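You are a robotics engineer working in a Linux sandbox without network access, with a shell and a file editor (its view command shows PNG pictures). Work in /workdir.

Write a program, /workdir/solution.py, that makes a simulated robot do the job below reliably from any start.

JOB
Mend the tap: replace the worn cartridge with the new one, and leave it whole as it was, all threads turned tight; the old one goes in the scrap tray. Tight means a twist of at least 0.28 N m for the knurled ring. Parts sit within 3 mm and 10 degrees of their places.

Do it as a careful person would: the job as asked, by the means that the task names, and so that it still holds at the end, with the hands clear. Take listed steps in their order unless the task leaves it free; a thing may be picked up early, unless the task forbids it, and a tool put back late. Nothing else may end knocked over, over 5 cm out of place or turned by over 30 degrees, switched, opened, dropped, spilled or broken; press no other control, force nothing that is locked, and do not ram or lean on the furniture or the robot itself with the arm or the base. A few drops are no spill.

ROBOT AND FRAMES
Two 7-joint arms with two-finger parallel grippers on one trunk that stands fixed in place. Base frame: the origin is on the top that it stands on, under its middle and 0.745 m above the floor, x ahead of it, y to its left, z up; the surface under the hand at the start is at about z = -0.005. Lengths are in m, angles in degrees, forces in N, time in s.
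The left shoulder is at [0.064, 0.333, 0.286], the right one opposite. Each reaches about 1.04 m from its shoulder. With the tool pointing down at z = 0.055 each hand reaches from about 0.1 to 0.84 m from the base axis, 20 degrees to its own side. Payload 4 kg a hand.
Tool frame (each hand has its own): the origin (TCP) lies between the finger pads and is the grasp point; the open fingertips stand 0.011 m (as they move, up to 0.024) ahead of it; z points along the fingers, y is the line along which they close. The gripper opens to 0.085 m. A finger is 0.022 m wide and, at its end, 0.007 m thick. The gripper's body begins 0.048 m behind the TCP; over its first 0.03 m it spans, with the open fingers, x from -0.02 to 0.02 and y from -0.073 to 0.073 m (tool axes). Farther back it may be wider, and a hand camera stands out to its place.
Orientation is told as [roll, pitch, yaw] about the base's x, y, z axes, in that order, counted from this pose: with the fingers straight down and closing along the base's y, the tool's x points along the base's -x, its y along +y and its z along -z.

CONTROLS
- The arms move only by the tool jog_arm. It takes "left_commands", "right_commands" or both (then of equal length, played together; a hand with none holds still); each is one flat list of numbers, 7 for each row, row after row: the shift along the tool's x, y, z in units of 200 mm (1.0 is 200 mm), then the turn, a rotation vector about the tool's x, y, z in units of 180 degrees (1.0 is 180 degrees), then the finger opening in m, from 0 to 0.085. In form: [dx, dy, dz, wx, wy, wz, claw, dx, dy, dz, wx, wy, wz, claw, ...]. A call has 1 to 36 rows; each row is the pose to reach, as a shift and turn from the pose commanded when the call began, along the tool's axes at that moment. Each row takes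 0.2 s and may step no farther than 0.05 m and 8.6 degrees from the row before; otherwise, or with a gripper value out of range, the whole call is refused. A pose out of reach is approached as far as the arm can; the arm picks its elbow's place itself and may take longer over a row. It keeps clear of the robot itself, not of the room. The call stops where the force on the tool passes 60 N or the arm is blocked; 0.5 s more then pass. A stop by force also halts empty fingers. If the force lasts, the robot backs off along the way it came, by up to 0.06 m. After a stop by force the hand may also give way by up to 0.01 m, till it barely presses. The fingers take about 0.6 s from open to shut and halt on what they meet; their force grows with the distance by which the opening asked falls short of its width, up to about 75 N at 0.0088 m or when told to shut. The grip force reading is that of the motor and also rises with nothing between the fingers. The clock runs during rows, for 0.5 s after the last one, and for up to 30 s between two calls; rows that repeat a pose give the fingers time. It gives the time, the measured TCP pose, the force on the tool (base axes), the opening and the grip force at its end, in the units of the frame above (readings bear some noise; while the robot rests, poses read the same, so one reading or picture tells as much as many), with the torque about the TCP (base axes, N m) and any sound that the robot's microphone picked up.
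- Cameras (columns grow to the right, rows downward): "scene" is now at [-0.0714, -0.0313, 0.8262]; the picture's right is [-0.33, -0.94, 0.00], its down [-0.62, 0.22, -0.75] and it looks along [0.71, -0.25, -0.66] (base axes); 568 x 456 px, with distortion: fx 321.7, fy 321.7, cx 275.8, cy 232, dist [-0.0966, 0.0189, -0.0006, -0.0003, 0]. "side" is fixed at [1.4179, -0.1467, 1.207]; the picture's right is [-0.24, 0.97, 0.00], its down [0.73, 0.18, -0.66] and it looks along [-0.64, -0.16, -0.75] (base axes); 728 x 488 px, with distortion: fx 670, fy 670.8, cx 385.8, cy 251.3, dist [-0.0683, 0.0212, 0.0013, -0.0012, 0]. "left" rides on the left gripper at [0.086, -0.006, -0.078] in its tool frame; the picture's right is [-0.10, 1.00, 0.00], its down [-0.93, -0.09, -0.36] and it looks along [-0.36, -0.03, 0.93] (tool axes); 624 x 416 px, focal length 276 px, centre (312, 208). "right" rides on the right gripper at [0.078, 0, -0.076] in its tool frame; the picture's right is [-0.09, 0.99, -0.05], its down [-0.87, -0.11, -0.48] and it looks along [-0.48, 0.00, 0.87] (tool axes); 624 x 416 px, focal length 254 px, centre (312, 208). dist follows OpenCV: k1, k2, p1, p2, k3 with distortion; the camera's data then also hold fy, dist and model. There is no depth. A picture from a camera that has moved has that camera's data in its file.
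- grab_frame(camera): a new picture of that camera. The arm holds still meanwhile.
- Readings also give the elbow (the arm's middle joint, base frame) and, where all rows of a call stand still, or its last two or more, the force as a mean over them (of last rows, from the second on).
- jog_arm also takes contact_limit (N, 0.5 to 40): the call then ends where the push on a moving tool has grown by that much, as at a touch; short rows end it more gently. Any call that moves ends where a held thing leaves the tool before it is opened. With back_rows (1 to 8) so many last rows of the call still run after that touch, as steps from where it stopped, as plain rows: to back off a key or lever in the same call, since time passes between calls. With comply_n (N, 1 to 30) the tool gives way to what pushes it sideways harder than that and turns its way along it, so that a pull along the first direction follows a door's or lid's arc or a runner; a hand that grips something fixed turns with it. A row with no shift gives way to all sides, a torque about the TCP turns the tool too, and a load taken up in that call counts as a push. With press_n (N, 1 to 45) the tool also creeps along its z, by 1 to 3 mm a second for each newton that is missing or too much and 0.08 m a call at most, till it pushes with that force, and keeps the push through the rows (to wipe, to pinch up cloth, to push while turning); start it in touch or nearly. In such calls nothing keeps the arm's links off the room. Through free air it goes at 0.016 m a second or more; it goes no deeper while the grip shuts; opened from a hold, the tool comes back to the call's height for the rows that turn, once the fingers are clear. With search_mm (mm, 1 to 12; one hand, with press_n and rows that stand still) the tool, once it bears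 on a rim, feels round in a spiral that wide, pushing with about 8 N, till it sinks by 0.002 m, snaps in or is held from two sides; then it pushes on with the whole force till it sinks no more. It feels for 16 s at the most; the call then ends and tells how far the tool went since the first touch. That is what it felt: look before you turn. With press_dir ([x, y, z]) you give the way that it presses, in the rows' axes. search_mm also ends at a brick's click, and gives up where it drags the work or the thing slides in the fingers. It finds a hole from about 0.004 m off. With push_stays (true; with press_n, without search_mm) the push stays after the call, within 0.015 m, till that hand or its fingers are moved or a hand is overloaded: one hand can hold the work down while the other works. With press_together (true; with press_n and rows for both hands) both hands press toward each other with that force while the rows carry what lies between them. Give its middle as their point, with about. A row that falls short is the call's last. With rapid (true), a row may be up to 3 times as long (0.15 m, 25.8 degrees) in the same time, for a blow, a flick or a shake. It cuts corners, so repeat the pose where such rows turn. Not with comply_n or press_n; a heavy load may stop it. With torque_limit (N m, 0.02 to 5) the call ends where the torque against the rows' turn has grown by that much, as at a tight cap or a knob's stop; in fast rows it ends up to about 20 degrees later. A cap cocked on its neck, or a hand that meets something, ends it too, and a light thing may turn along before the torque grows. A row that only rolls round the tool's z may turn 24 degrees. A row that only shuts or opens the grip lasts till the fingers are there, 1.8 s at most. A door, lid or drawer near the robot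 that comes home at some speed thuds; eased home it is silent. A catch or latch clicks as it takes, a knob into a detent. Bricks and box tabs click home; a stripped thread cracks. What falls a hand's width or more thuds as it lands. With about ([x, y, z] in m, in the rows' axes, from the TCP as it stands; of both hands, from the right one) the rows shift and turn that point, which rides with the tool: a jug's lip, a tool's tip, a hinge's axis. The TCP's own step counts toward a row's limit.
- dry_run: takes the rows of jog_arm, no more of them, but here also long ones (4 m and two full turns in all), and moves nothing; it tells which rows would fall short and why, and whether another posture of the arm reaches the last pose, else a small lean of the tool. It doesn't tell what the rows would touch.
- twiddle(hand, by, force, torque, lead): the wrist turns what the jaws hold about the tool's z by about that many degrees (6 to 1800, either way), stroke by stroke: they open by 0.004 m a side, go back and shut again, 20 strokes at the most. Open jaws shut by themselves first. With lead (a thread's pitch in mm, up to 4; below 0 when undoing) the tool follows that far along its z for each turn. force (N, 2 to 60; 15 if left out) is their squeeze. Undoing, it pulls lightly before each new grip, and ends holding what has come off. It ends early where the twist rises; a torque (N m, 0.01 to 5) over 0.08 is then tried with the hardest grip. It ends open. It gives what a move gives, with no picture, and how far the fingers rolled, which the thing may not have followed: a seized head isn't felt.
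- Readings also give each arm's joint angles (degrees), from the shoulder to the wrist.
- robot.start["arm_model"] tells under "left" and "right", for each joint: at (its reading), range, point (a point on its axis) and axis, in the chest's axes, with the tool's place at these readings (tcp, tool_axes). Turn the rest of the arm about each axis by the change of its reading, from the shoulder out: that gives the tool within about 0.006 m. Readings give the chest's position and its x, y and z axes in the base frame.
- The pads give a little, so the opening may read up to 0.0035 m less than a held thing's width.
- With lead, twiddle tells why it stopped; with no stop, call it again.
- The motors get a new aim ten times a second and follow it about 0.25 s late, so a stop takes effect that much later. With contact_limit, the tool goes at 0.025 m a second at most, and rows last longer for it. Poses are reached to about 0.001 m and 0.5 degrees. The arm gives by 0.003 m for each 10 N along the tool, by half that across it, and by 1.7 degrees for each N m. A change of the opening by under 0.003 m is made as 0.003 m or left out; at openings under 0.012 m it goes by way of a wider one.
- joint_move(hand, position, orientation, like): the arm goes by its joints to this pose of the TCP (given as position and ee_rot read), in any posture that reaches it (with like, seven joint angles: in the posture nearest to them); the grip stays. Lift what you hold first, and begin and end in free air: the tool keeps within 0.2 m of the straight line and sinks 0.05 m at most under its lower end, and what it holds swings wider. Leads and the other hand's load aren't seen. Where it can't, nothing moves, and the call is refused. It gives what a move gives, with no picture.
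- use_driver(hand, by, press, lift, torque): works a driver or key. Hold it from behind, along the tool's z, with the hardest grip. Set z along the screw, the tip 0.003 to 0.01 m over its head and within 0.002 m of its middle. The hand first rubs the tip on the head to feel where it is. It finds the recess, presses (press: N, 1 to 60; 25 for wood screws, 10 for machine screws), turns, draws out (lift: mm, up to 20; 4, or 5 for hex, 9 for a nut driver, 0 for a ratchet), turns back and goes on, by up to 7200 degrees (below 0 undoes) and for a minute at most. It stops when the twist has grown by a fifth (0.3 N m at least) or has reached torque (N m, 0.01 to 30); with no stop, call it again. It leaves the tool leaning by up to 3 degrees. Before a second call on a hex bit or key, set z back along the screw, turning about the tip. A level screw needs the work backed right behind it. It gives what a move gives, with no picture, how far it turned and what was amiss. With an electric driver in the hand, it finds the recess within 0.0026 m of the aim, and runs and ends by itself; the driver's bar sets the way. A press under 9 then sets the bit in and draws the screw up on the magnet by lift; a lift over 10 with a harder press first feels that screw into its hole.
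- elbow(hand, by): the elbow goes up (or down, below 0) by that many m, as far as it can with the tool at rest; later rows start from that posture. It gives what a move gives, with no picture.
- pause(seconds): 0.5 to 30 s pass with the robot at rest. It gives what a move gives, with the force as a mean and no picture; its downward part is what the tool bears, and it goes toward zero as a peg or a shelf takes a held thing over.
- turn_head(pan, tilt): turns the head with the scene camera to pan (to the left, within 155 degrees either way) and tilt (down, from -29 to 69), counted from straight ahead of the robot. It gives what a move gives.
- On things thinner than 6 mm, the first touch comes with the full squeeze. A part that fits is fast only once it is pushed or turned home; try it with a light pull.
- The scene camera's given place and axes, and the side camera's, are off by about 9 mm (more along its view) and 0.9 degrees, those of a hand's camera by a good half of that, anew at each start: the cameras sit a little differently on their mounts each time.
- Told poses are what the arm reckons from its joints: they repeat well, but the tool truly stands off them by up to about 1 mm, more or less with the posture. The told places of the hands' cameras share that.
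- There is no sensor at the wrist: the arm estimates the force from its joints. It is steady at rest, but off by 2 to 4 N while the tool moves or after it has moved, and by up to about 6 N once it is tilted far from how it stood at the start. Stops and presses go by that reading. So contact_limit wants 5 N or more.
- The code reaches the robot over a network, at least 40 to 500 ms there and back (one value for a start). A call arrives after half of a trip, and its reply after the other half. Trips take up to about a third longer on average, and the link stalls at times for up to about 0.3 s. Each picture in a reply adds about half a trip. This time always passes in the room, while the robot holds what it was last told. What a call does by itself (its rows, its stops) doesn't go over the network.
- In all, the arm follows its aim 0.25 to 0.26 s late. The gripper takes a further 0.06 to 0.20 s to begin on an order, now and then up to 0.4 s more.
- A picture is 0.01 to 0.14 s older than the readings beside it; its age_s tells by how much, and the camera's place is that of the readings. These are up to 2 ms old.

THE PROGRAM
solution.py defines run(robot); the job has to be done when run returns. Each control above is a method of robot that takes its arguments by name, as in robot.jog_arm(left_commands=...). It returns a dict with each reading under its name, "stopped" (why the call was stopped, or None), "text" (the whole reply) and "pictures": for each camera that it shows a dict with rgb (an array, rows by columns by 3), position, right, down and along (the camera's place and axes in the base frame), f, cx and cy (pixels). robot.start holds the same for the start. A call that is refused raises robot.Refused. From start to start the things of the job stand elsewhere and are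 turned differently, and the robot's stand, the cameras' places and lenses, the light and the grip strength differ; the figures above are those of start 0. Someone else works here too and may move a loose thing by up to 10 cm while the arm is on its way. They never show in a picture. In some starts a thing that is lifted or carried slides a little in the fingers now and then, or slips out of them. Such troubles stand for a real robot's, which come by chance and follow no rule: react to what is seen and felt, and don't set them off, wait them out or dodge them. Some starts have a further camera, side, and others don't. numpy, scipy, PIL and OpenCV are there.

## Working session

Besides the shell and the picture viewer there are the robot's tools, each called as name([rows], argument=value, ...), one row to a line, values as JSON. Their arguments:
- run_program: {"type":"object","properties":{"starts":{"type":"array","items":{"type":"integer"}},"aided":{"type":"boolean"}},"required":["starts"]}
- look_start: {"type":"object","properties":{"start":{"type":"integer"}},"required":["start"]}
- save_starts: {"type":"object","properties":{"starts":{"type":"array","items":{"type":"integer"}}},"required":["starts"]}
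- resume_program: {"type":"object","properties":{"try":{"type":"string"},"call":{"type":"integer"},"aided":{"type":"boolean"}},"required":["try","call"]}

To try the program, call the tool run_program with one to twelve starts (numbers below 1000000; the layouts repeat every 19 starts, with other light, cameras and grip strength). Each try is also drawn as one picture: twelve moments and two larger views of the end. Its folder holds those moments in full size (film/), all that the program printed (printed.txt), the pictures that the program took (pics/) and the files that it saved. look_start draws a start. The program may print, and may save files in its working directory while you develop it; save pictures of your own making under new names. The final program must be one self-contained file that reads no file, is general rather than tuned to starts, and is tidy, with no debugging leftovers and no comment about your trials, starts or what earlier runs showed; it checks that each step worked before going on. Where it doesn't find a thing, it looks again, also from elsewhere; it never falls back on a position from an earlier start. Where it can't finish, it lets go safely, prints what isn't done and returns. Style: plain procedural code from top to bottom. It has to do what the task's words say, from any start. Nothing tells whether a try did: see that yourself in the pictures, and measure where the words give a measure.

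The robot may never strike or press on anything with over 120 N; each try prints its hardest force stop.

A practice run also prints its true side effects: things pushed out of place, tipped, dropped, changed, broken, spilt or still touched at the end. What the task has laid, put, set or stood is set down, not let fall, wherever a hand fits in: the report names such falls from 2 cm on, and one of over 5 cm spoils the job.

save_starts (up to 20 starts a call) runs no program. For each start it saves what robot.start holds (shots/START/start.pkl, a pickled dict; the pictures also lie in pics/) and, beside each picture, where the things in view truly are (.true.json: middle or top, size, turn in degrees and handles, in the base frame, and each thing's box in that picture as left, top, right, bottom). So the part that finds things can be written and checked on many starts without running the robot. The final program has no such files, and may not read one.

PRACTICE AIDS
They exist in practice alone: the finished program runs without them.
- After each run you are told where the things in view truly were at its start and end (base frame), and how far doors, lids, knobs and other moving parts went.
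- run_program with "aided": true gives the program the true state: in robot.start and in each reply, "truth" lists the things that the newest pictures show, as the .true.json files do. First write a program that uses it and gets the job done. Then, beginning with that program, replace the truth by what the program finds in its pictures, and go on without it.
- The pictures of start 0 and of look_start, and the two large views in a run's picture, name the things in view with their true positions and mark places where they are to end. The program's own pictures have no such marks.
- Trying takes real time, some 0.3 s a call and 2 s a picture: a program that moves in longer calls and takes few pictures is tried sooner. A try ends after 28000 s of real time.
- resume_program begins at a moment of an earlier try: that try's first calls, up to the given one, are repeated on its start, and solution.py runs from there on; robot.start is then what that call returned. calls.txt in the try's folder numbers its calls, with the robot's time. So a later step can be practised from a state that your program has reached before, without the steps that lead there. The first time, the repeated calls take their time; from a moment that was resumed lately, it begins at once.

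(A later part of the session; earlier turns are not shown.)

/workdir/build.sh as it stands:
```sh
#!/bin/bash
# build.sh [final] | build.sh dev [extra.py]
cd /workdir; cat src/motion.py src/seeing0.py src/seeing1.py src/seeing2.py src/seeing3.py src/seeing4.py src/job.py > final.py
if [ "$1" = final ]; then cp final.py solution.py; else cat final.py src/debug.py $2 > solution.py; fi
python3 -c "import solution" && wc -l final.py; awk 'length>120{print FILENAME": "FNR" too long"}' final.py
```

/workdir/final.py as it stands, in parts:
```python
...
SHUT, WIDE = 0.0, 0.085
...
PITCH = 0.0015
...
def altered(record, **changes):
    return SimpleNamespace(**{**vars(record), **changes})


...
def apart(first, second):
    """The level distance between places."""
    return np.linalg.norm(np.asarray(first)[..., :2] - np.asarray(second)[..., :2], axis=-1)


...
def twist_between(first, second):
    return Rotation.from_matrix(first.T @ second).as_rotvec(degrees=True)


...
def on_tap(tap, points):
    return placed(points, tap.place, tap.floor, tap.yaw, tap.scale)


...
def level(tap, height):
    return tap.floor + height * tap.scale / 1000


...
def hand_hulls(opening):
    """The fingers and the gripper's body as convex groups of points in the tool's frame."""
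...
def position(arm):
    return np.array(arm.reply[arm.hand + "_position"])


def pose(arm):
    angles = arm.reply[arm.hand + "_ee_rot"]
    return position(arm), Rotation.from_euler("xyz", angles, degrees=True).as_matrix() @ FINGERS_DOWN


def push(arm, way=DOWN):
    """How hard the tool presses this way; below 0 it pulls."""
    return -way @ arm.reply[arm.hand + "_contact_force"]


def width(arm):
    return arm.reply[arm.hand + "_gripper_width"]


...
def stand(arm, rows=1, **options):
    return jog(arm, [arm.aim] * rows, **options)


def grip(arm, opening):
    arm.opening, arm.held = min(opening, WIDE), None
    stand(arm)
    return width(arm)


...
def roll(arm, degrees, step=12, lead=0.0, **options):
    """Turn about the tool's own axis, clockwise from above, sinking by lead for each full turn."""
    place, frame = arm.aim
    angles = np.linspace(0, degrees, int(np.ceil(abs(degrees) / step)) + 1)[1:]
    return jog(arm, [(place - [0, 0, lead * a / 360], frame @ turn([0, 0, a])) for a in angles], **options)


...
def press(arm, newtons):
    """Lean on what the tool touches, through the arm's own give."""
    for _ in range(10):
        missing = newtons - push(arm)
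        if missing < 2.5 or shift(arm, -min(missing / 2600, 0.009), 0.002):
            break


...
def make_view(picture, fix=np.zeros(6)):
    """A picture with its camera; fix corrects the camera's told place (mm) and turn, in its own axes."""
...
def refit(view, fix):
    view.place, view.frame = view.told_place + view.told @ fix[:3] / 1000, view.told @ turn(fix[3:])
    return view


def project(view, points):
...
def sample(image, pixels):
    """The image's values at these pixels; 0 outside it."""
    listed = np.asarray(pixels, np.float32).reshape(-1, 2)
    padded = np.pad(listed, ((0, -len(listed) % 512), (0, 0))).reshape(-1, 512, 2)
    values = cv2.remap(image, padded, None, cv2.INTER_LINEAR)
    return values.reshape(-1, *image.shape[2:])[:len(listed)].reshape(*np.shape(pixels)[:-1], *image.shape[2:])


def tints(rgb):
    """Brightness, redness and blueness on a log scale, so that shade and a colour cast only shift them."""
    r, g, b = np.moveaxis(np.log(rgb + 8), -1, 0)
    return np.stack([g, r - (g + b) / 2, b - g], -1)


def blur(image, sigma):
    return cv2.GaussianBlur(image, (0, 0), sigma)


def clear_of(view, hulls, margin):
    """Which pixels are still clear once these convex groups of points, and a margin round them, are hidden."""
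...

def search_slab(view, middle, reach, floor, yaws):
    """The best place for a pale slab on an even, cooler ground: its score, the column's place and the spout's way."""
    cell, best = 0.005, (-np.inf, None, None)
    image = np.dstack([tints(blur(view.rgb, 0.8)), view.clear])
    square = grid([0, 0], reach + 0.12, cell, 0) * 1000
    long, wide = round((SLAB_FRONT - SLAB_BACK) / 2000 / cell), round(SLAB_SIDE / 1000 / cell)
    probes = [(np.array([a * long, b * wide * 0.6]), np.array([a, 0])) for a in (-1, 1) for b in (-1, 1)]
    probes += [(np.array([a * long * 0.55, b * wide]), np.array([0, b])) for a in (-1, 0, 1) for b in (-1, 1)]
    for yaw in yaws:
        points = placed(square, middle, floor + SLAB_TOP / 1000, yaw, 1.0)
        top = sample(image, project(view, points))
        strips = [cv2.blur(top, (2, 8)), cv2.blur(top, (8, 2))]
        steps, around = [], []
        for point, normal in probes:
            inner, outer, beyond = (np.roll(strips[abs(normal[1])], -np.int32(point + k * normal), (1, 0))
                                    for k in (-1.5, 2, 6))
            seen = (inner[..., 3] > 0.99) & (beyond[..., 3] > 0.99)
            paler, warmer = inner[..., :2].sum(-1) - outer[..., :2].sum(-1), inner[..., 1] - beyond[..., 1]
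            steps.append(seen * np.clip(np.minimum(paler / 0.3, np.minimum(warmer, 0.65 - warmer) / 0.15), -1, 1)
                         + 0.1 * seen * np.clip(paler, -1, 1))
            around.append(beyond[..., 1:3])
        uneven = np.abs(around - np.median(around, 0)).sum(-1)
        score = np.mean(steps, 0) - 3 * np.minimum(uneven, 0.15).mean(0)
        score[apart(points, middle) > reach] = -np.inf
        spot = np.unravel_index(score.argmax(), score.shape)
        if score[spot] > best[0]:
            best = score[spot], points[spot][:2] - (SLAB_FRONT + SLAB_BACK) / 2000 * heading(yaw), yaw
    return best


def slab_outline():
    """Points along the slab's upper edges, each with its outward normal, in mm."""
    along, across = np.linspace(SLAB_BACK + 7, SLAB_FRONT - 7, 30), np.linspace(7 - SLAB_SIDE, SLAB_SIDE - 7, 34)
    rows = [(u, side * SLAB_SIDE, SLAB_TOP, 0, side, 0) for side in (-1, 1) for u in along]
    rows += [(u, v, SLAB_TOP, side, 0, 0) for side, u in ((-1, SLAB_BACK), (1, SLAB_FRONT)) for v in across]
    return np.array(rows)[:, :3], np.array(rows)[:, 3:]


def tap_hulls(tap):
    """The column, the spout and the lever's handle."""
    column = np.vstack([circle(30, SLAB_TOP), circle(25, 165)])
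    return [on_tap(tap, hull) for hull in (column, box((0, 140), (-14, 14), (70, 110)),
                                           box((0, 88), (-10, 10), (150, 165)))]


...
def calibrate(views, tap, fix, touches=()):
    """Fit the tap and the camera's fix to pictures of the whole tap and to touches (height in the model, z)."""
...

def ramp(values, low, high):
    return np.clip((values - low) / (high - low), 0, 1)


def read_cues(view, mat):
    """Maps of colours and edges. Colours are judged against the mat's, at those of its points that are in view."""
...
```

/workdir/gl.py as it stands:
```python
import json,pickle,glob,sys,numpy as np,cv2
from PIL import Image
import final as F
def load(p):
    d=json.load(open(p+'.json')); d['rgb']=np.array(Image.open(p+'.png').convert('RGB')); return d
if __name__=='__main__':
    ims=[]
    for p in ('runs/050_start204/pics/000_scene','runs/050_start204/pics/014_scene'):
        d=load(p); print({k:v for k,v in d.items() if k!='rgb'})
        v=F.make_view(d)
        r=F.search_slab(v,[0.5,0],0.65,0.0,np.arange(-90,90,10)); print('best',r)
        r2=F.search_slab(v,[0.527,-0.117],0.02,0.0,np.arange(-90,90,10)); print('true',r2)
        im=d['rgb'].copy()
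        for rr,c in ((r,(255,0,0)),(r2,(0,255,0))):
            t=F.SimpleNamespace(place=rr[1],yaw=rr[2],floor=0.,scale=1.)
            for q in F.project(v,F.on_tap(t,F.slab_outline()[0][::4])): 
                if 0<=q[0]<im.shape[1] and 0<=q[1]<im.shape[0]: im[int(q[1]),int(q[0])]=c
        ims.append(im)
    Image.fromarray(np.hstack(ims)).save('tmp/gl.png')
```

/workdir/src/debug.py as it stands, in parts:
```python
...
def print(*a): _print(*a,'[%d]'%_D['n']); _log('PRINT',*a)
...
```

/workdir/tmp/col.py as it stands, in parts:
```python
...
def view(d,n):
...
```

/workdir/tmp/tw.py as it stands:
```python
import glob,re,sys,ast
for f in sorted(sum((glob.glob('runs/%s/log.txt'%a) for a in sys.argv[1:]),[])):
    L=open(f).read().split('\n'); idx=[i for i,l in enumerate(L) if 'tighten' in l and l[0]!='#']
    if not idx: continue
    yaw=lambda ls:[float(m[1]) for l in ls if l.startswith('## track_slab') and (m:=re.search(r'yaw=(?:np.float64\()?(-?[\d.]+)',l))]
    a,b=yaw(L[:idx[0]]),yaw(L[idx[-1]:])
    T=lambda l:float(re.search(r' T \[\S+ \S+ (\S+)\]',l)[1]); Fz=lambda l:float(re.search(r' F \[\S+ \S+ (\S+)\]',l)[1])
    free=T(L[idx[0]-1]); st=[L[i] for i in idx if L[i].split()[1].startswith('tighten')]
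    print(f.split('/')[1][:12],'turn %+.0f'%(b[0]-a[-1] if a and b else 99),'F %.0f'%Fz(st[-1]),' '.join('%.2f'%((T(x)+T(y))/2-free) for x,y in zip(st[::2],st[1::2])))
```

```bash
cd /workdir && ./build.sh final && python3 tmp/tw.py '064*'; for s in 265 272; do grep "## lag" runs/064_start$s/log.txt | cut -c8- | tr '\n' ' '; echo; done; grep -E "## (search_slab|calibrate|PRINT)" runs/064_start265/log.txt | sed 's/np.float64//g' | cut -c1-260; cat src/seeing2.py | sed -n 1,98p
```

```text
1967 final.py
064_start265 turn +3 F 34 0.01 0.53
064_start272 turn -1 F 29 0.32 0.49 0.86
1.42 1.12 2.02 1.82 
1.44 1.14 1.94 1.54 2.44 1.94 
## search_slab ((0.4906208866089582), array([0.4196, 0.3005]), np.int64(60))
## search_slab ((0.2444932693243027), array([0.1957, 0.2221]), (54.0))
## search_slab ((0.14010712862014774), array([0.4077, 0.29  ]), (60.0))
## search_slab ((0.3358951757848263), array([0.4084, 0.3011]), (60.0))
## search_slab ((0.3701861411333084), array([0.4084, 0.3011]), (60.0))
## search_slab ((0.2237357031344437), array([0.1956, 0.2209]), (54.0))
## search_slab ((0.2731610449403524), array([0.4102, 0.2943]), (60.0))
## search_slab ((0.37802440345287325), array([0.4084, 0.3011]), (60.0))
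## calibrate (namespace(place=array([0.4124, 0.2931]), yaw=(58.25658635305476), floor=(0.00408573252409931), scale=(0.9346013146801541)), array([-0.6558, -1.5797,  0.6859,  0.0232,  0.3829,  0.4818]), (34.166666666666664))
## PRINT Trying to measure the tap: the pictures of the tap don't agree.
## search_slab ((0.42562178552150726), array([0.4081, 0.2958]), (58.25658635305476))
## calibrate (namespace(place=array([0.4122, 0.2928]), yaw=(58.389292306289754), floor=(0.0012990984778504964), scale=(0.9428988984347035)), array([-0.8207, -1.7206,  0.6851,  0.1521,  0.4258,  0.4048]), (34.0))
## PRINT Trying to measure the tap: the pictures of the tap don't agree.
## search_slab ((0.2621695376187563), array([0.4122, 0.2928]), (61.389292306289754))
## search_slab ((0.19563652992248537), array([0.185 , 0.2188]), (55.389292306289754))
## search_slab ((0.3850126539170741), array([0.4081, 0.2957]), (55.389292306289754))
## calibrate (namespace(place=array([0.4123, 0.2929]), yaw=(58.23877011749071), floor=(0.0015712237510144254), scale=(0.9382795916987774)), array([-0.9734, -2.3887,  1.6843,  0.0483,  0.3919,  0.5474]), (32.0))
## PRINT Trying to measure the tap: the pictures of the tap don't agree.
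## search_slab ((0.235891408585012), array([0.1931, 0.2223]), (52.23877011749071))
## search_slab ((0.4158103209733963), array([0.408 , 0.2956]), (58.23877011749071))
## calibrate (namespace(place=array([0.4123, 0.2931]), yaw=(58.42515228989064), floor=(0.0041847065975533036), scale=(0.9358649554659603)), array([-1.0671, -1.2304,  0.1933,  0.0718,  0.5241,  0.3703]), (36.833333333333336))
## PRINT Trying to measure the tap: the pictures of the tap don't agree.
## search_slab ((0.4057086402177811), array([0.4081, 0.2957]), (58.42515228989064))
## calibrate (namespace(place=array([0.4123, 0.2929]), yaw=(58.27476978376406), floor=(0.0017549808503256707), scale=(0.9404027590536389)), array([-0.7688, -1.9282,  1.0774,  0.1029,  0.4008,  0.4674]), (40.833333333333336))
## calibrate (namespace(place=array([0.4123, 0.2929]), yaw=(58.279857888569346), floor=(0.0035317908175044725), scale=(0.939668750484854)), array([-0.5994, -1.098 , -0.1049,  0.13  ,  0.3988,  0.4633]), (39.833333333333336))
## calibrate (namespace(place=array([0.4123, 0.2929]), yaw=(58.27716124766015), floor=(0.003469363702690686), scale=(0.9399966049390615)), array([-0.5934, -1.0826, -0.1393,  0.1336,  0.3976,  0.4622]), (39.333333333333336))
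## search_slab ((0.2496825145767071), array([0.1934, 0.2218]), (52.329816946383495))
## search_slab ((0.3555959168076515), array([0.4082, 0.2954]), (58.329816946383495))
## search_slab ((0.25413401886820797), array([0.194 , 0.2199]), (54.896833815111364))
## search_slab ((0.37508457958698277), array([0.4066, 0.2963]), (57.896833815111364))
## search_slab ((0.24930353976786135), array([0.1939, 0.2197]), (54.896833815111364))
## search_slab ((0.3721485522389412), array([0.4066, 0.2963]), (57.896833815111364))
## PRINT The tap is mended, and the worn cartridge is in the tray.


def slab_outline():
    """Points along the slab's upper edges, each with its outward normal, in mm."""
    along, across = np.linspace(SLAB_BACK + 7, SLAB_FRONT - 7, 30), np.linspace(7 - SLAB_SIDE, SLAB_SIDE - 7, 34)
    rows = [(u, side * SLAB_SIDE, SLAB_TOP, 0, side, 0) for side in (-1, 1) for u in along]
    rows += [(u, v, SLAB_TOP, side, 0, 0) for side, u in ((-1, SLAB_BACK), (1, SLAB_FRONT)) for v in across]
    return np.array(rows)[:, :3], np.array(rows)[:, 3:]


def tap_hulls(tap):
    """The column, the spout and the lever's handle."""
    column = np.vstack([circle(30, SLAB_TOP), circle(25, 165)])
    return [on_tap(tap, hull) for hull in (column, box((0, 140), (-14, 14), (70, 110)),
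                                           box((0, 88), (-10, 10), (150, 165)))]


def slab_lines(tap):
    """The ends of the slab's twelve edges."""
    ends = box((SLAB_BACK, SLAB_FRONT), (-SLAB_SIDE, SLAB_SIDE), (0, SLAB_TOP))
    return [on_tap(tap, [a, b]) for a, b in combinations(ends, 2) if (a != b).sum() == 1]


def slab_edges(view, tap, reach):
    """Where the slab's outline shows against the mat, within reach (mm) of where it is thought to be."""
    points, normals = slab_outline()
    offsets = np.arange(-reach - 4, reach + 4.01, 0.25)
    lines = on_tap(tap, points[:, None] + normals[:, None] * offsets[:, None])
    pixels = project(view, lines)
    usable = sample(clear_of(view, tap_hulls(tap), 2), pixels).min(1) > 0.99
    usable &= ((view.place - on_tap(tap, points)) * (lines[:, -1] - lines[:, 0])).sum(1) < 0
    colours = sample(blur(view.rgb, 0.8), pixels)
    fall = -ndimage.gaussian_filter1d(colours[..., 0], 2, order=1)
    peak = fall[:, 16:-16].argmax(1) + 16
    rows = np.arange(len(points))
    step = tints(colours[rows, peak - 15]) - tints(colours[rows, peak + 15])
    usable &= (step[:, 0] + step[:, 1] > 0.12) & (step[:, 1] > 0.06)
    before, middle, after = (fall[rows, peak + k] for k in (-1, 0, 1))
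    share = np.clip((after - before) / np.maximum(4 * middle - 2 * before - 2 * after, 1e-6), -1, 1)
    found = pixels[rows, peak] + (pixels[rows, peak + 1] - pixels[rows, peak]) * share[:, None]
    tangent = project(view, on_tap(tap, points + np.cross(normals, [0, 0, 1]))) - project(view, on_tap(tap, points))
    across = tangent[:, ::-1] * [1, -1] / np.linalg.norm(tangent, axis=1, keepdims=True)
    return points[usable], found[usable], across[usable]


def find_dots(view, near, z, scale, reach):
    """The pixels of the lever's red and blue dot, if they lie within reach of a place at height z."""
    points = grid(near, reach + 0.012, 0.0005, z)
    top = sample(view.rgb * view.clear[..., None], project(view, points))
    spots = []
    for tint in (top[..., 0] - np.maximum(top[..., 1], top[..., 2]), top[..., 2] - top[..., 0]):
        peaks = blur(tint, 2.5) - blur(tint, 8)
        rows, columns = np.nonzero((peaks == ndimage.maximum_filter(peaks, 9)) & (peaks > 6))
        spots.append([(peaks[r, c], r, c, peaks) for r, c in zip(rows, columns)
                      if min(r, c) > 6 and max(r, c) < len(top) - 7])
    gap = np.linalg.norm(DOTS[0] - DOTS[1]) * scale / 0.5
    pairs = [(a, b) for a in spots[0] for b in spots[1] if abs(np.hypot(a[1] - b[1], a[2] - b[2]) / gap - 1) < 0.3]
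    if not pairs:
        return None
    middles = []
    for height, r, c, peaks in max(pairs, key=lambda pair: pair[0][0] * pair[1][0]):
        weights = np.maximum(peaks[r - 6:r + 7, c - 6:c + 7] - height / 2, 0)[..., None]
        middles.append((points[r - 6:r + 7, c - 6:c + 7] * weights).sum((0, 1)) / weights.sum())
    return project(view, middles)


def changed(tap, change):
    """The tap moved by so many mm in x and y, degrees, mm in z and percent of its size."""
    return SimpleNamespace(place=tap.place + change[:2] / 1000, yaw=tap.yaw + change[2],
                           floor=tap.floor + change[3] / 1000, scale=tap.scale + change[4] / 100)


def edge_errors(view, tap, edges):
    points, pixels, across = edges
    return ((project(view, on_tap(tap, points)) - pixels) * across).sum(1)


def calibrate(views, tap, fix, touches=()):
    """Fit the tap and the camera's fix to pictures of the whole tap and to touches (height in the model, z)."""
    dots = [find_dots(view, tap.place, level(tap, DOTS[0, 2]), tap.scale, 0.035) for view in views]

    def errors(x):
        guess, parts = changed(tap, x[:5]), [x[5:] / [4, 4, 6, 0.4, 0.4, 0.4]]
        for view, edges, pixels in zip(views, outlines, dots):
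            refit(view, x[5:])
            parts.append(edge_errors(view, guess, edges))
            if pixels is not None:
                parts += [(project(view, on_tap(guess, DOTS)) - pixels).ravel()] * 6
        parts += [[(level(guess, height) - z) * 1000] * 12 for height, z in touches]
        return np.concatenate(parts + parts[:1] * 3)

    for reach in (22, 10, 4):
        outlines = [slab_edges(refit(view, fix), tap, reach) for view in views]
        found = least_squares(errors, np.r_[np.zeros(5), fix], loss="soft_l1" if reach > 4 else "cauchy")
        tap, fix = changed(tap, found.x[:5]), found.x[5:]
    agree = sum((abs(edge_errors(refit(view, fix), tap, edges)) < 1.2).sum() for view, edges in zip(views, outlines))
    return tap, fix, agree / len(views)
```

```bash
cd /workdir && cat > tmp/ex.py <<'E'
import sys,os,glob,pickle,re; sys.path[:0]=['/workdir']
import numpy as np, final as F
from types import SimpleNamespace as NS
S=[]; seen=set()
for f in sorted(glob.glob('runs/*/state2.pkl'),reverse=True):
    d=os.path.dirname(f); k=d.split('start')[1]
    if k in seen: continue
    try:
        st=pickle.load(open(f,'rb')); ns=[int(l.split()[0]) for l in open(d+'/log.txt') if re.match(r'\d+ pic (left|right)',l) and ('survey' in l or 'search_tap' in l) and int(l.split()[0])<st['n']]
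        V=[]
        for n in (ns if k=='265' else ns[-6:]):
            p=pickle.load(open('%s/p%03d.pkl'%(d,n),'rb'))
            v=F.make_view(p,st['fix']); arm=NS(hand=p['cam'],reply=p['read']); pl,fr=F.pose(arm)
            v.clear=np.uint8(F.clear_of(v,[pl+h@fr.T for h in F.hand_hulls(F.width(arm))],10)); v.rgb=np.uint8(v.rgb); v.who=p['who']; v.n=n; V.append(v)
    except Exception as e: continue
    if len(V)>=6: seen.add(k); S.append((d,st['tap'],st['fix'],V))
pickle.dump(S,open('/tmp/ex.pkl','wb')); print(len(S))
pts,nm=F.slab_outline(); R=[]; A=[]
for d,tap,fix,V in S:
    I=[];O=[]
    for v in V:
        v=F.altered(v,rgb=np.float32(v.rgb),clear=np.float32(v.clear)); c=F.clear_of(v,F.tap_hulls(tap),4)
        a,b=(F.project(v,F.on_tap(tap,pts+nm*g)) for g in(-4,4))
        ok=(F.sample(c,a)>.99)&(F.sample(c,b)>.99)&(((v.place-F.on_tap(tap,pts))*(F.on_tap(tap,pts+nm)-F.on_tap(tap,pts))).sum(1)<0)
        I.append(F.sample(F.blur(v.rgb,.8),a)[ok]);O.append(F.sample(F.blur(v.rgb,.8),b)[ok])
    I=np.vstack(I);O=np.vstack(O); s=F.tints(I)-F.tints(O); A.append(np.c_[I[:,0],s])
    R.append((np.median(s[:,1]),np.median(s[:,0]),np.median(I,0).round(),np.median(O,0).round(),d[5:]))
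for r in sorted(R,key=lambda r:r[0])[:8]: print('%.3f %.2f'%r[:2],*r[2:])
A=np.vstack(A)
for lo,hi in ((0,150),(150,190),(190,210),(210,220),(220,230),(230,240),(240,248),(248,256)):
    m=(A[:,0]>=lo)&(A[:,0]<hi); print(lo,hi,m.sum(),'red step',np.percentile(A[m,2],[10,50,90]).round(3),'light',np.percentile(A[m,1],[10,50,90]).round(2))
E
time python3 tmp/ex.py
```

```text
67
0.064 0.45 [239. 225. 209.] [135. 139. 129.] 064_start265
0.081 0.46 [222. 214. 183.] [120. 128. 107.] 039_start130
0.082 0.30 [246. 249. 229.] [164. 181. 168.] 028_start56
0.087 0.34 [201. 190. 174.] [109. 116. 109.] 029_start72
0.088 0.43 [249. 249. 233.] [140. 156. 145.] 025_start26
0.092 0.56 [225. 201. 183.] [109. 108.  98.] 038_start111
0.092 0.51 [203. 188. 169.] [103. 105.  94.] 028_start54
0.096 0.46 [190. 192. 184.] [102. 115. 111.] 030_start70
0 150 1060 red step [0.015 0.113 0.201] light [0.21 0.7  1.08]
150 190 11612 red step [0.083 0.127 0.174] light [0.3  0.53 0.83]
190 210 9198 red step [0.088 0.124 0.167] light [0.28 0.46 0.77]
210 220 2769 red step [0.075 0.118 0.162] light [0.26 0.42 0.75]
220 230 2270 red step [0.062 0.111 0.161] light [0.29 0.44 0.75]
230 240 1548 red step [0.055 0.094 0.152] light [0.3  0.44 0.77]
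240 248 1164 red step [0.052 0.084 0.129] light [0.27 0.38 0.72]
248 256 1651 red step [0.039 0.073 0.108] light [0.25 0.34 0.65]
real	0m9.550s
user	0m2.111s
sys	0m2.108s
```

```bash
cd /workdir && cp final.py tmp/final_old.py && python3 - <<'E'
import re
def sub(f,a,b):
    s=open(f).read(); assert s.count(a)==1,(f,a); open(f,'w').write(s.replace(a,b))
sub('src/seeing1.py','def search_slab(','''def slab_tints(rgb):
    """Tints, with the redness given back that the pale slab loses in glare."""
    return tints(rgb) + ramp(rgb[..., :1], 205, 250) * np.float32([0, 0.06, 0])


def search_slab(''')
sub('src/seeing1.py','np.dstack([tints(blur(view.rgb, 0.8))','np.dstack([slab_tints(blur(view.rgb, 0.8))')
sub('src/seeing2.py','step = tints(colours[rows, peak - 15]) - tints(colours[rows, peak + 15])','step = slab_tints(colours[rows, peak - 15]) - slab_tints(colours[rows, peak + 15])')
r='''def ramp(values, low, high):
    return np.clip((values - low) / (high - low), 0, 1)


'''
sub('src/seeing3.py',r,''); sub('src/seeing0.py','def blur(',r+'def blur(')
E
./build.sh final; cat > tmp/ex2.py <<'E'
import sys,pickle; sys.path[:0]=['/workdir','/workdir/tmp']
import numpy as np, final as N, final_old as O
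np.set_printoptions(precision=2,suppress=True,linewidth=170)
R=[]
for d,tap,fix,V in pickle.load(open('/tmp/ex.pkl','rb')):
    V=[N.altered(v,rgb=np.float32(v.rgb),clear=np.float32(v.clear)) for v in V]
    sets=[V[i-5:i+1] for i in range(5,len(V)) if V[i].who.startswith('look<survey') and (i+1==len(V) or not V[i+1].who.startswith('look<survey'))] or [V[-6:]]
    for W in sets:
        r=[]
        for F in (O,N):
            s,pl,yaw=F.search_slab(F.refit(W[0],np.zeros(6)),tap.place,0.25,0.0,tap.yaw+1+np.arange(-60,61,3))
            t,fx,ag=F.calibrate(W,F.SimpleNamespace(place=pl,yaw=yaw,floor=0.,scale=1.),np.zeros(6))
            t,fx,_=F.calibrate(W,t,fx,[(161.5,F.level(tap,161.5)),(0,tap.floor)])
            r.append((s,1000*F.apart(pl,tap.place),ag,t))
        row=[r[0][0],r[1][0],r[0][1],r[1][1],r[0][2],r[1][2],1000*N.apart(r[0][3].place,r[1][3].place),abs(r[0][3].yaw-r[1][3].yaw)]
        R.append(row)
        if min(row[:2])<0.5 or min(row[4:6])<52 or row[3]>25 or row[6]>0.3: print(d[5:],np.array(row))
for t,x in zip('score_old score_new off_old off_new agree_old agree_new shift_mm dyaw'.split(),np.array(R).T): print(t,np.percentile(x,[0,10,50,90,100]))
E
time python3 tmp/ex2.py; ls shots | wc -l; ls shots/$(ls shots | head -1) shots/$(ls shots | head -1)/pics; ls runs/*/pics/000_scene.png | wc -l; ls runs/063_start265/pics/000*
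```

```text
1968 final.py
40
shots/0:
pics
start.pkl

shots/0/pics:
000_left.json
000_left.png
000_left.true.json
000_right.json
000_right.png
000_right.true.json
000_scene.json
000_scene.png
000_scene.true.json
000_side.json
000_side.png
000_side.true.json
13
runs/063_start265/pics/000_left.json
runs/063_start265/pics/000_left.png
runs/063_start265/pics/000_right.json
runs/063_start265/pics/000_right.png
runs/063_start265/pics/000_scene.json
runs/063_start265/pics/000_scene.png
runs/063_start265/pics/000_side.json
runs/063_start265/pics/000_side.pngTraceback (most recent call last):
  File "<stdin>", line 17, in <module>
  File "<stdin>", line 3, in sub
AssertionError: ('src/seeing0.py', 'def blur(')
Traceback (most recent call last):
  File "/workdir/tmp/ex2.py", line 11, in <module>
    s,pl,yaw=F.search_slab(F.refit(W[0],np.zeros(6)),tap.place,0.25,0.0,tap.yaw+1+np.arange(-60,61,3))
             ~~~~~~~~~~~~~^^^^^^^^^^^^^^^^^^^^^^^^^^^^^^^^^^^^^^^^^^^^^^^^^^^^^^^^^^^^^^^^^^^^^^^^^^^^
  File "/workdir/final.py", line 549, in search_slab
    image = np.dstack([slab_tints(blur(view.rgb, 0.8)), view.clear])
                       ~~~~~~~~~~^^^^^^^^^^^^^^^^^^^^^
  File "/workdir/final.py", line 543, in slab_tints
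    return tints(rgb) + ramp(rgb[..., :1], 205, 250) * np.float32([0, 0.06, 0])
                        ^^^^
NameError: name 'ramp' is not defined

real	0m2.158s
user	0m1.840s
sys	0m0.398s
```

```bash
cd /workdir && python3 - <<'E'
r='''def ramp(values, low, high):
    return np.clip((values - low) / (high - low), 0, 1)


'''
f='src/seeing1.py'; s=open(f).read(); assert s.count('def blur(')==1; open(f,'w').write(s.replace('def blur(',r+'def blur('))
E
./build.sh final; diff final.py tmp/final_old.py | grep -c '^[<>]'; cat > tmp/ex3.py <<'E'
import sys,pickle,glob,json; sys.path[:0]=['/workdir','/workdir/tmp']
import numpy as np, final as N, final_old as O
from gl import load
np.set_printoptions(precision=2,suppress=True,linewidth=170)
R=[]
for p in sorted(glob.glob('shots/*/pics/000_scene.png'))+sorted(glob.glob('runs/063*/pics/000_scene.png')):
    v=N.make_view(load(p[:-4])); a,b=(F.search_slab(v,N.WORK_MIDDLE,N.WORK_RADIUS,0.,np.arange(-90,90,10)) for F in(O,N))
    R.append((a[0],b[0],1000*N.apart(a[1],b[1])))
    if R[-1][2]>8 or min(a[0],b[0])<0.45: print(p,np.array(R[-1]),a[1:],b[1:])
for t,x in zip('old new moved_mm'.split(),np.array(R).T): print('head',len(R),t,np.percentile(x,[0,10,50,90,100]))
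E
(OMP_NUM_THREADS=1 python3 tmp/ex3.py > tmp/ex3.txt 2>&1 &) ; time OMP_NUM_THREADS=1 python3 tmp/ex2.py; sleep 20; cat tmp/ex3.txt
```

```text
1972 final.py
17
064_start265 [ 0.41  0.58 11.18 10.   34.17 60.5   0.14  0.08]
064_start265 [ 0.49  0.67  5.    5.   33.67 69.67  0.26  0.01]
064_start265 [ 0.39  0.53  7.07  7.07 32.33 60.    0.18  0.02]
064_start265 [ 0.43  0.64  5.    5.   36.67 63.67  0.15  0.06]
064_start265 [ 0.46  0.74  5.    5.   41.   70.67  0.16  0.  ]
041_start144 [ 0.53  0.53  0.    7.07 44.17 44.17  0.    0.  ]
040_start125 [ 0.5   0.5   0.    0.   62.33 62.33  0.    0.  ]
036_start90 [ 0.39  0.39 14.14 14.14 75.17 75.17  0.    0.  ]
036_start108 [ 0.49  0.6  11.18 11.18 67.17 68.5   0.    0.  ]
036_start102 [ 0.43  0.43  7.07  7.07 62.67 62.67  0.    0.  ]
031_start94 [ 0.62  0.64  7.07  7.07 47.33 47.33  0.    0.  ]
028_start56 [ 0.46  0.66  7.07  7.07 61.67 71.    0.04  0.02]
028_start45 [ 0.39  0.39  5.    5.   60.5  60.5   0.    0.  ]
025_start30 [ 0.43  0.43  7.07  7.07 68.67 68.67  0.    0.  ]
score_old [0.39 0.46 0.71 0.89 1.  ]
score_new [0.39 0.53 0.74 0.92 1.  ]
off_old [ 0.    5.    7.07 14.14 15.81]
off_new [ 0.    5.    7.07 11.18 15.81]
agree_old [32.33 53.   70.5  75.67 79.33]
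agree_new [44.17 60.   72.   75.67 79.33]
shift_mm [0.   0.   0.   0.02 0.26]
dyaw [0.   0.   0.   0.01 0.08]
shots/1006/pics/000_scene.png [0.44 0.47 0.  ] (array([0.41, 0.27]), np.int64(60)) (array([0.41, 0.27]), np.int64(60))
shots/1009/pics/000_scene.png [0.32 0.46 0.  ] (array([ 0.43, -0.02]), np.int64(10)) (array([ 0.43, -0.02]), np.int64(10))
shots/204/pics/000_scene.png [0.4  0.41 0.  ] (array([ 0.48, -0.08]), np.int64(-20)) (array([ 0.48, -0.08]), np.int64(-20))
head 51 old [0.32 0.53 0.73 0.88 0.97]
head 51 new [0.41 0.54 0.73 0.88 0.97]
head 51 moved_mm [0.  0.  0.  0.  6.2]
real	2m44.583s
user	2m42.033s
sys	0m0.843s
```

```bash
cd /workdir && cmp solution.py final.py && cat > tmp/tw2.py <<'E'
import glob,re,sys,numpy as np
for f in sorted(sum((glob.glob('runs/%s/log.txt'%a) for a in sys.argv[1:]),[])):
    L=open(f).read().split('\n'); idx=[i for i,l in enumerate(L) if 'tighten' in l and l[0]!='#']
    if not idx: continue
    yaw=lambda ls:[float(m[1]) for l in ls if l.startswith('## track_slab') and (m:=re.search(r'yaw=(?:np.float64\()?(-?[\d.]+)',l))]
    a,b=yaw(L[:idx[0]]),yaw(L[idx[-1]:])
    T=lambda l:float(re.search(r' T \[\S+ \S+ (\S+)\]',l)[1]); Y=lambda l:float(re.search(r'\] \[\S+ \S+ (\S+)\] F',l)[1]); Fz=lambda l:float(re.search(r' F \[\S+ \S+ (\S+)\]',l)[1])
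    out=[];pair=[]
    for i in idx:
        w=L[i].split()[1]
        if w.startswith('grip'): free=T(L[i-1]); aim=Y(L[i-1]); out.append('|f%+.2f'%free)
        elif w.startswith('roll'): aim-=5
        elif w.startswith('tighten'):
            pair.append((T(L[i])-free,(Y(L[i])-aim+180)%360-180))
            if len(pair)==2: out.append('%.1f/%.1f'%tuple(np.mean(pair,0))); pair=[]
    print(f.split('/')[1][:12],'turn%+.0f'%(b[0]-a[-1] if a and b else 99),'F%.0f'%Fz(L[idx[-1]]),' '.join(out[-13:]).replace('0.','.'))
E
python3 tmp/tw2.py '03[6-9]*' '04*' '05*' '064*' | tail -60
```

```text
039_start132 turn+0 F15 .5/.6 .3/.7 .0/.2 .2/.4 .4/.7 .5/1.1 .3/1.0 .7/.7 |f-.07 -.0/.1 .4/1.1 .5/1.1 .5/1.1
039_start133 turn+0 F20 |f-.16 .9/1.2
040_start113 turn+1 F22 |f+.03 .5/1.0 .5/1.2 .7/1.6
040_start125 turn-0 F19 |f-.05 .5/.5 .7/1.2
040_start128 turn-0 F16 |f-.07 .2/.6 .3/.9 .4/1.5 .7/1.7
040_start133 turn-6 F12 -.0/.3 -.0/.4 -.1/.3 |f-.07 .1/.2 .0/.3 .0/.1 -.1/.2 .2/.4 -.2/.7 .2/.7 .4/1.1 .5/1.2
041_start134 turn-0 F16 |f+.16 .2/.6 .2/.2 .3/.5 .7/1.2
041_start135 turn-0 F20 |f+.00 .3/.5 .3/.5 .2/.2 .1/.0 -.1/-.5 -.1/-.5 .4/.8 .7/1.1
041_start136 turn-0 F23 |f-.05 .4/1.0 .9/1.7
041_start137 turn-0 F20 |f-.09 .7/1.6
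041_start138 turn-0 F14 -.0/.2 .0/.5 -.0/.3 .1/.3 .0/.3 -.1/.3 -.1/.3 |f-.15 .1/.5 .2/.4 .0/.2 .3/1.0 .5/1.4
041_start139 turn-0 F20 |f+.09 .1/.6 .2/.5 -.1/.2 -.4/-.1 .4/1.1 .2/.8 .3/.6 .1/1.0 -.2/.0 .1/.3 |f+.07 .6/.7
041_start140 turn-1 F22 |f-.11 .6/1.5
041_start142 turn+1 F17 |f+.03 .6/1.1
041_start143 turn-0 F17 |f+.17 .3/1.0 .3/.9 .0/.4 .3/1.1 .5/1.5 .6/1.8
041_start144 turn+0 F16 |f+.07 .5/.9
041_start145 turn+0 F16 |f-.05 .5/1.1
042_start141 turn+1 F23 |f-.04 .0/.5 .2/.5 .1/.5 .0/.3 .1/.3 .1/.5 .0/.3 .2/.5 .0/.1 .1/.2 |f+.10 .7/1.4
042_start146 turn-0 F16 .1/.1 .1/.1 .2/.2 .3/-.2 .1/.0 .2/.2 .1/.2 .2/.3 |f+.08 .2/.2 .2/.8 .1/.5 .7/1.0
042_start147 turn-0 F13 .1/.2 .0/.0 .1/.2 .4/.1 .0/.0 -.0/.1 .1/-.2 .1/.1 |f-.02 .1/.3 -.0/.0 .3/1.1 .7/1.2
042_start148 turn-1 F14 |f+.06 .4/1.1 .7/.8
042_start149 turn-0 F17 |f-.05 .3/.9 .5/1.2
042_start150 turn-0 F20 .0/.0 .2/.0 .2/.2 .1/.0 .1/.0 .2/.1 .1/.4 .1/.4 .2/.3 .0/.3 |f-.02 .4/1.0 .5/1.5
042_start151 turn-0 F23 |f-.13 .9/1.3
042_start152 turn-0 F16 |f+.22 -.1/.2 -.0/.2 -.1/.2 -.1/.0 -.2/.2 .0/.2 -.2/.1 -.1/-.1 -.2/.1 -.2/-.1 |f-.01 .6/1.1
042_start153 turn-0 F21 |f-.05 .1/.3 .0/.0 -.0/.2 -.0/.0 -.0/.2 -.1/.2 -.0/.1 .1/.2 .4/.7 .7/1.2
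042_start154 turn-4 F14 |f-.04 -.0/.5 -.1/.3 .0/.6 .2/1.0 .3/1.0 .3/1.0 .1/.8 .4/1.7 .7/1.6
042_start155 turn-0 F24 |f-.17 .3/1.1 .8/1.5
042_start156 turn-3 F18 |f+.27 .6/1.6
043_start157 turn-0 F20 |f+.08 -.1/.0 .2/.3 -.1/.2 .1/.5 .2/.4 .4/.3 .4/.5 .0/.2 .0/.2 .0/.2 |f+.03 .7/1.0
043_start158 turn+0 F18 |f-.11 .2/.3 .2/.9 .8/1.5
043_start159 turn+0 F10 .3/.5 .2/.2 .2/.4 .2/.2 .2/.4 |f-.10 .3/.6 .5/.9 .4/.8 .1/.4 -.0/-.0 .5/1.2 .6/1.7
043_start160 turn+3 F24 |f-.05 .9/1.6
043_start161 turn-0 F20 |f-.05 .5/.9 .5/1.0 .4/.8 .7/1.7
043_start162 turn-0 F21 |f+.11 .4/.9 .5/1.4 .4/.9 .3/1.5 .6/1.6
043_start163 turn-0 F20 .1/.2 .3/.3 .3/.3 .1/.2 .0/.2 .0/.4 .1/.2 .2/.4 .1/.2 |f+.13 .1/.8 .4/1.5 .6/2.2
043_start164 turn+0 F17 .0/.1 -.2/.2 -.2/.0 -.3/.0 -.2/.2 -.1/.1 -.2/.1 -.1/.2 |f+.10 .3/.4 .3/1.0 .5/1.3 .9/1.6
043_start165 turn-0 F19 |f-.02 .4/1.0 .9/1.6
043_start166 turn-0 F19 |f-.04 1.1/2.2
043_start168 turn+0 F17 |f-.14 .0/.3 .1/.1 .2/.1 .2/-.1 .2/.3 .1/.1 .2/.2 .1/.4 .1/.1 .1/-.1 |f-.14 .7/1.2
044_start147 turn-0 F17 |f+.00 .3/.9 .5/1.3
044_start149 turn-0 F15 .5/1.0 .4/.9 .4/.8 .2/.3 .2/.1 -.2/-.0 .1/.5 .3/1.1 .3/.6 |f-.11 .1/.2 .2/-.1 .7/1.2
044_start151 turn-0 F24 .1/.3 .3/.1 .1/-.1 .2/.1 .1/-.1 .1/.1 .2/.0 .1/.2 .2/.2 |f-.06 .3/1.0 .5/1.3 .9/1.8
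047_start170 turn+5 F22 |f-.14 .7/1.5
047_start181 turn-0 F15 |f-.13 -.0/-.1 .6/.9
047_start182 turn+0 F18 -.1/-.2 .1/.0 -.2/-.1 -.1/.0 -.1/.0 -.1/.1 .2/.1 .1/-.1 .1/.0 .1/-.1 |f+.07 .5/1.0 .6/1.6
047_start183 turn-0 F18 |f-.04 .5/.5 .5/.7 .3/.5 .1/.2 .1/.3 -.2/-.0 -.0/-.2 .5/.9 .2/.5 .6/.7
047_start184 turn-0 F25 |f+.14 .3/.5 .5/.8 .7/1.2
047_start185 turn-0 F21 -.1/-.1 -.2/.2 -.2/-.3 -.2/.1 -.3/-.3 |f-.17 .1/.1 .1/.2 .0/.4 .2/.1 .3/.4 .5/.7 .7/1.2
047_start186 turn-0 F17 |f+.18 .2/.7 .3/1.0 .3/.8 .0/.3 .5/1.4
047_start187 turn+0 F15 |f-.14 .0/-.2 .6/.6
047_start188 turn+0 F19 |f+.09 .4/1.5 .7/2.0
047_start189 turn-0 F16 -.1/.0 .1/-.1 -.0/.1 .1/.2 -.0/-.2 -.1/-.2 -.0/-.2 .1/.1 .1/.2 |f+.26 -.1/.5 .3/1.3 .7/2.1
047_start190 turn-0 F20 .5/.5 .5/.9 .4/.8 |f-.12 -.3/-.3 .1/.2 .5/.9 .2/.5 .1/.4 -.0/-.1 -.1/-.4 .2/.3 .6/1.1
047_start191 turn-0 F18 |f+.11 .5/1.0 .1/.4 -.3/-.5 .3/.6 .4/1.2 .8/1.5
049_start174 turn-0 F24 |f+.08 .5/1.3 .8/1.8
049_start193 turn-0 F17 |f-.14 .1/.2 .7/1.0
059_start233 turn+0 F22 |f-.19 .9/1.1
064_start265 turn+3 F34 |f-.12 .0/.3 .5/1.0
064_start272 turn-1 F29 |f-.03 .3/.7 .5/1.1 .9/1.6
```

```bash
cd /workdir && for r in 047_start183 047_start187 064_start265; do echo $r; grep -E "^[0-9]+ (roll<tighten|grip<tighten|roll<screw_down|ease<put_on)" runs/$r/log.txt | tail -15 | python3 -c "
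import sys,re
for l in sys.stdin:
    k=re.search(r'(knur|ring)\S*',l); print(' ',l.split()[1][:12],re.search(r'(\S+)\] \[\S+ \S+ (\S+)\] F',l).groups(),'T',re.search(r' T \[\S+ \S+ (\S+)\]',l)[1],re.search(r' w \S+',l)[0],k and k[0])"; done; grep -o "knur[^ ]*" runs/047_start183/log.txt | uniq | tr '\n' ' ' | cut -c1-900
```

```text
047_start183
  roll<screw_d ('148.9', '60.4') T -0.01  w 42.5 knur:543,34,129/-110/0
  roll<screw_d ('148.7', '60.6') T 0.11  w 42.5 knur:543,34,129/74/0
  roll<screw_d ('148.3', '60.5') T 0.06  w 42.5 knur:543,34,128/-102/0
  roll<screw_d ('148.4', '-155.2') T -0.25  w 41.2 knur:543,34,128/-125/0
  grip<tighten ('149.5', '-123.3') T -0.14  w 41.2 knur:543,34,128/-125/0
  roll<tighten ('146.6', '-127.4') T 0.54  w 41.2 knur:543,34,128/-126/0
  roll<tighten ('146.1', '-132.0') T 0.64  w 41.5 knur:543,34,128/-129/0
  roll<tighten ('146.1', '-136.8') T 0.66  w 41.8 knur:543,34,128/-129/0
  roll<tighten ('146.0', '-142.2') T 0.54  w 42.5 knur:543,34,128/-130/0
  roll<tighten ('146.0', '-147.3') T 0.37  w 42.5 knur:543,34,128/-130/0
  roll<tighten ('146.1', '-152.8') T -0.02  w 41.8 knur:543,34,128/-130/0
  roll<tighten ('146.2', '-157.9') T -0.28  w 41.2 knur:543,34,128/-130/0
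  roll<tighten ('146.2', '-161.7') T 0.7  w 41.2 knur:543,34,128/-130/0
  roll<tighten ('146.1', '-167.1') T 0.58  w 41.8 knur:543,34,128/-130/0
  roll<tighten ('146.0', '-172.2') T 0.5  w 42.5 knur:543,34,128/-130/0
047_start187
  roll<screw_d ('142.6', '80.7') T 0.05  w 42.3 knur:437,253,126/10/0
  roll<screw_d ('144.2', '80.8') T 0.0  w 42.0 knur:437,253,125/-166/0
  roll<screw_d ('143.4', '80.7') T 0.01  w 41.1 knur:437,253,124/19/0
  roll<screw_d ('144.1', '80.9') T -0.02  w 41.7 knur:437,253,124/-157/0
  roll<screw_d ('144.4', '80.7') T 0.03  w 42.0 knur:437,253,123/26/0
  roll<screw_d ('144.1', '151.7') T -0.3  w 42.0 knur:437,253,123/-82/0
  grip<tighten ('144.5', '-102.9') T -0.2  w 42.3 knur:437,253,123/-82/0
  roll<tighten ('142.5', '-108.0') T -0.08  w 41.7 knur:437,253,123/-82/0
  roll<tighten ('141.5', '-111.8') T 0.57  w 41.1 knur:438,253,123/-82/0
064_start265
  roll<screw_d ('135.8', '85.3') T 0.02  w 38.0 knur:414,292,118/-8/0
  roll<screw_d ('137.0', '86.4') T 0.17  w 37.7 knur:411,296,118/176/0
  roll<screw_d ('137.7', '86.8') T -0.03  w 38.5 knur:411,296,117/0/0
  roll<screw_d ('137.4', '86.7') T -0.02  w 38.7 knur:411,296,116/-176/0
  roll<screw_d ('137.2', '86.8') T 0.0  w 38.7 knur:411,296,116/8/0
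  roll<screw_d ('137.4', '126.8') T -0.14  w 39.3 knur:410,295,115/-128/0
  grip<tighten ('137.8', '-96.5') T -0.1  w 37.7 knur:410,294,115/-127/0
  roll<tighten ('136.9', '-100.2') T 0.6  w 37.7 knur:410,293,115/-130/0
  roll<tighten ('136.4', '-104.8') T 0.17  w 37.7 knur:410,293,115/-135/0
knur:542,34,128/-156/0 knur:542,34,128/-155/0 knur:542,34,128/-150/0 knur:542,34,128/-110/0 knur:542,34,129/26/0 knur:542,34,129/27/0 knur:542,34,130/-156/0 knur:542,34,130/21/0 knur:542,34,131/-163/0 knur:542,34,132/13/0 knur:542,34,136/13/0 knur:542,34,144/13/0 knur:543,34,156/13/0 knur:543,35,214/13/0 knur:659,349,212/-39/0 knur:659,348,34/-39/0 knur:660,348,16/-39/0 knur:659,347,16/-40/0 knur:660,348,36/-40/0 knur:659,348,216/-40/0 knur:542,36,216/9/0 knur:542,35,216/62/1 knur:543,35,163/62/1 knur:543,34,161/62/0 knur:543,34,132/61/0 knur:543,34,132/60/0 knur:543,34,131/60/0 knur:543,34,131/-116/0 knur:543,34,130/66/0 knur:543,34,129/-110/0 knur:543,34,129/74/0 knur:543,34,128/-102/0 knur:543,34,128/-125/0 knur:543,34,128/-126/0 knur:543,34,128/-129/0 knur:543,34,128/-130/0 
```

```bash
cd /workdir && grep -B2 -m1 "grip<tighten" runs/064_start265/log.txt | cut -c1-130; grep -m1 "grip<tighten" runs/064_start272/log.txt | cut -c1-60; cat > tmp/slide.py <<'E'

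def run(robot):
    hand=min(('left','right'),key=lambda h:robot.start[h+'_position'][2])
    pl,fr=pose(SimpleNamespace(hand=hand,reply=robot.start))
    arm=SimpleNamespace(robot=robot,hand=hand,reply=robot.start,aim=(pl,fr),opening=0.055,held=None,side=1 if hand=='left' else -1)
    tr=lambda:{t['name'][:5]:t['yaw'] for t in arm.reply.get('truth',[]) if t['name'][:4] in('knur','mixe')}
    fs=[]
    for _ in range(4): stand(arm); fs.append(arm.reply[hand+'_torque'][2])
    free=np.mean(fs); print('free',fs,tr())
    grip(arm,SHUT)
    for n,k in ((22,4),(40,4)):
        press(arm,n)
        for _ in range(k):
            roll(arm,5,2.5,PITCH); T=[];L=[]
            for _ in range(3): stand(arm); T.append(arm.reply[hand+'_torque'][2]-free); L.append(twist_between(pose(arm)[1],arm.aim[1])[2])
            print(n,'F %.0f twist %.2f lag %.2f z %.1f'%(push(arm),np.mean(T),np.mean(L),1000*position(arm)[2]),tr())
E
cat final.py tmp/slide.py > solution.py; grep -c . runs/064_start265/calls.txt
```

```text
436 roll<turn_back<screw_down t 830.0 [411.4 295.4 137.2] [-0.1 -0.2 -96.2] F [2.2 1.2 0.2] T [-0.06 0.47 0.0] w 51.5   |q 17 20 1
437 move<turn_back<screw_down t 831.0 [411.6 297.3 137.4] [-0.1 -0.2 -96.5] F [2.8 1.8 0.4] T [-0.2 0.53 -0.12] w 51.5   |q 16 20 
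438 grip<tighten<screw_down t 832.8 [410.6 296.2 137.8] [-0.2 -0.2 -96.5] F [-5.4 -1.2 4.5] T [-0.05 -0.1 -0.1] w 37.7   |q 16 20 
389 grip<tighten<screw_down t 695.0 [412.8 -358.2 147.1] [-0
540
```

resume_program(try="064_start265", call=437, aided=true)

```text
start 265: the program ran to its end; ended at 870 s after 40 calls; force stops 1, the hardest at 74 N; side effects: mixer is still touched; mixer nut is still touched; picture: runs/065_start265/film.png
truly, at the start (base frame, m): new cartridge middle [0.375, 0.466, 0.038], turned -108.0 degrees; chrome dome middle [0.412, 0.294, 0.121], turned 148.0 degrees; tap lever middle [0.428, 0.319, 0.147], turned 148.0 degrees; scrap tray top [0.246, 0.51, 0.008], turned 30.0 degrees; tap leaflet middle [0.312, 0.065, 0.139], turned 139.0 degrees; mixer tap middle [0.429, 0.321, 0.058], turned 148.0 degrees; scrap tray middle [0.246, 0.51, 0.016], turned 30.0 degrees; tap repair board middle [0.454, 0.332, 0.001], turned 137.0 degrees
truly, at the end (base frame, m): new cartridge middle [0.417, 0.301, 0.112], turned 125.0 degrees; knurled ring middle [0.415, 0.301, 0.115], turned -164.0 degrees; chrome dome middle [0.569, 0.103, 0.013], turned 4.0 degrees; tap lever middle [0.568, 0.225, 0.017], turned 148.0 degrees; worn cartridge middle [0.244, 0.505, 0.042], turned 64.0 degrees; scrap tray top [0.247, 0.511, 0.008], turned 30.0 degrees; mixer tap middle [0.442, 0.32, 0.058], turned 125.0 degrees; tap repair board middle [0.455, 0.332, 0.001], turned 137.0 degrees; tap leaflet middle [0.312, 0.065, 0.139], turned 139.0 degrees; scrap tray middle [0.247, 0.511, 0.016], turned 30.0 degrees
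free [-0.12, -0.12, -0.12, -0.12] {'mixer': 151.0}
22 F 12 twist 0.21 lag 0.10 z 136.4 {'mixer': 151.0}
22 F 12 twist 0.27 lag 0.47 z 134.6 {'mixer': 149.0}
22 F 16 twist -0.03 lag -0.10 z 134.6 {'mixer': 145.0}
22 F 7 twist 0.01 lag -0.37 z 134.8 {'mixer': 140.0}
40 F 2 twist 0.11 lag 0.67 z 134.6 {'mixer': 140.0}
40 F 6 twist 0.19 lag 0.27 z 134.6 {'mixer': 135.0}
40 F 3 twist 0.16 lag 0.33 z 134.6 {'mixer': 130.0}
40 F 1 twist 0.29 lag 0.37 z 134.8 {'mixer': 125.0}
```

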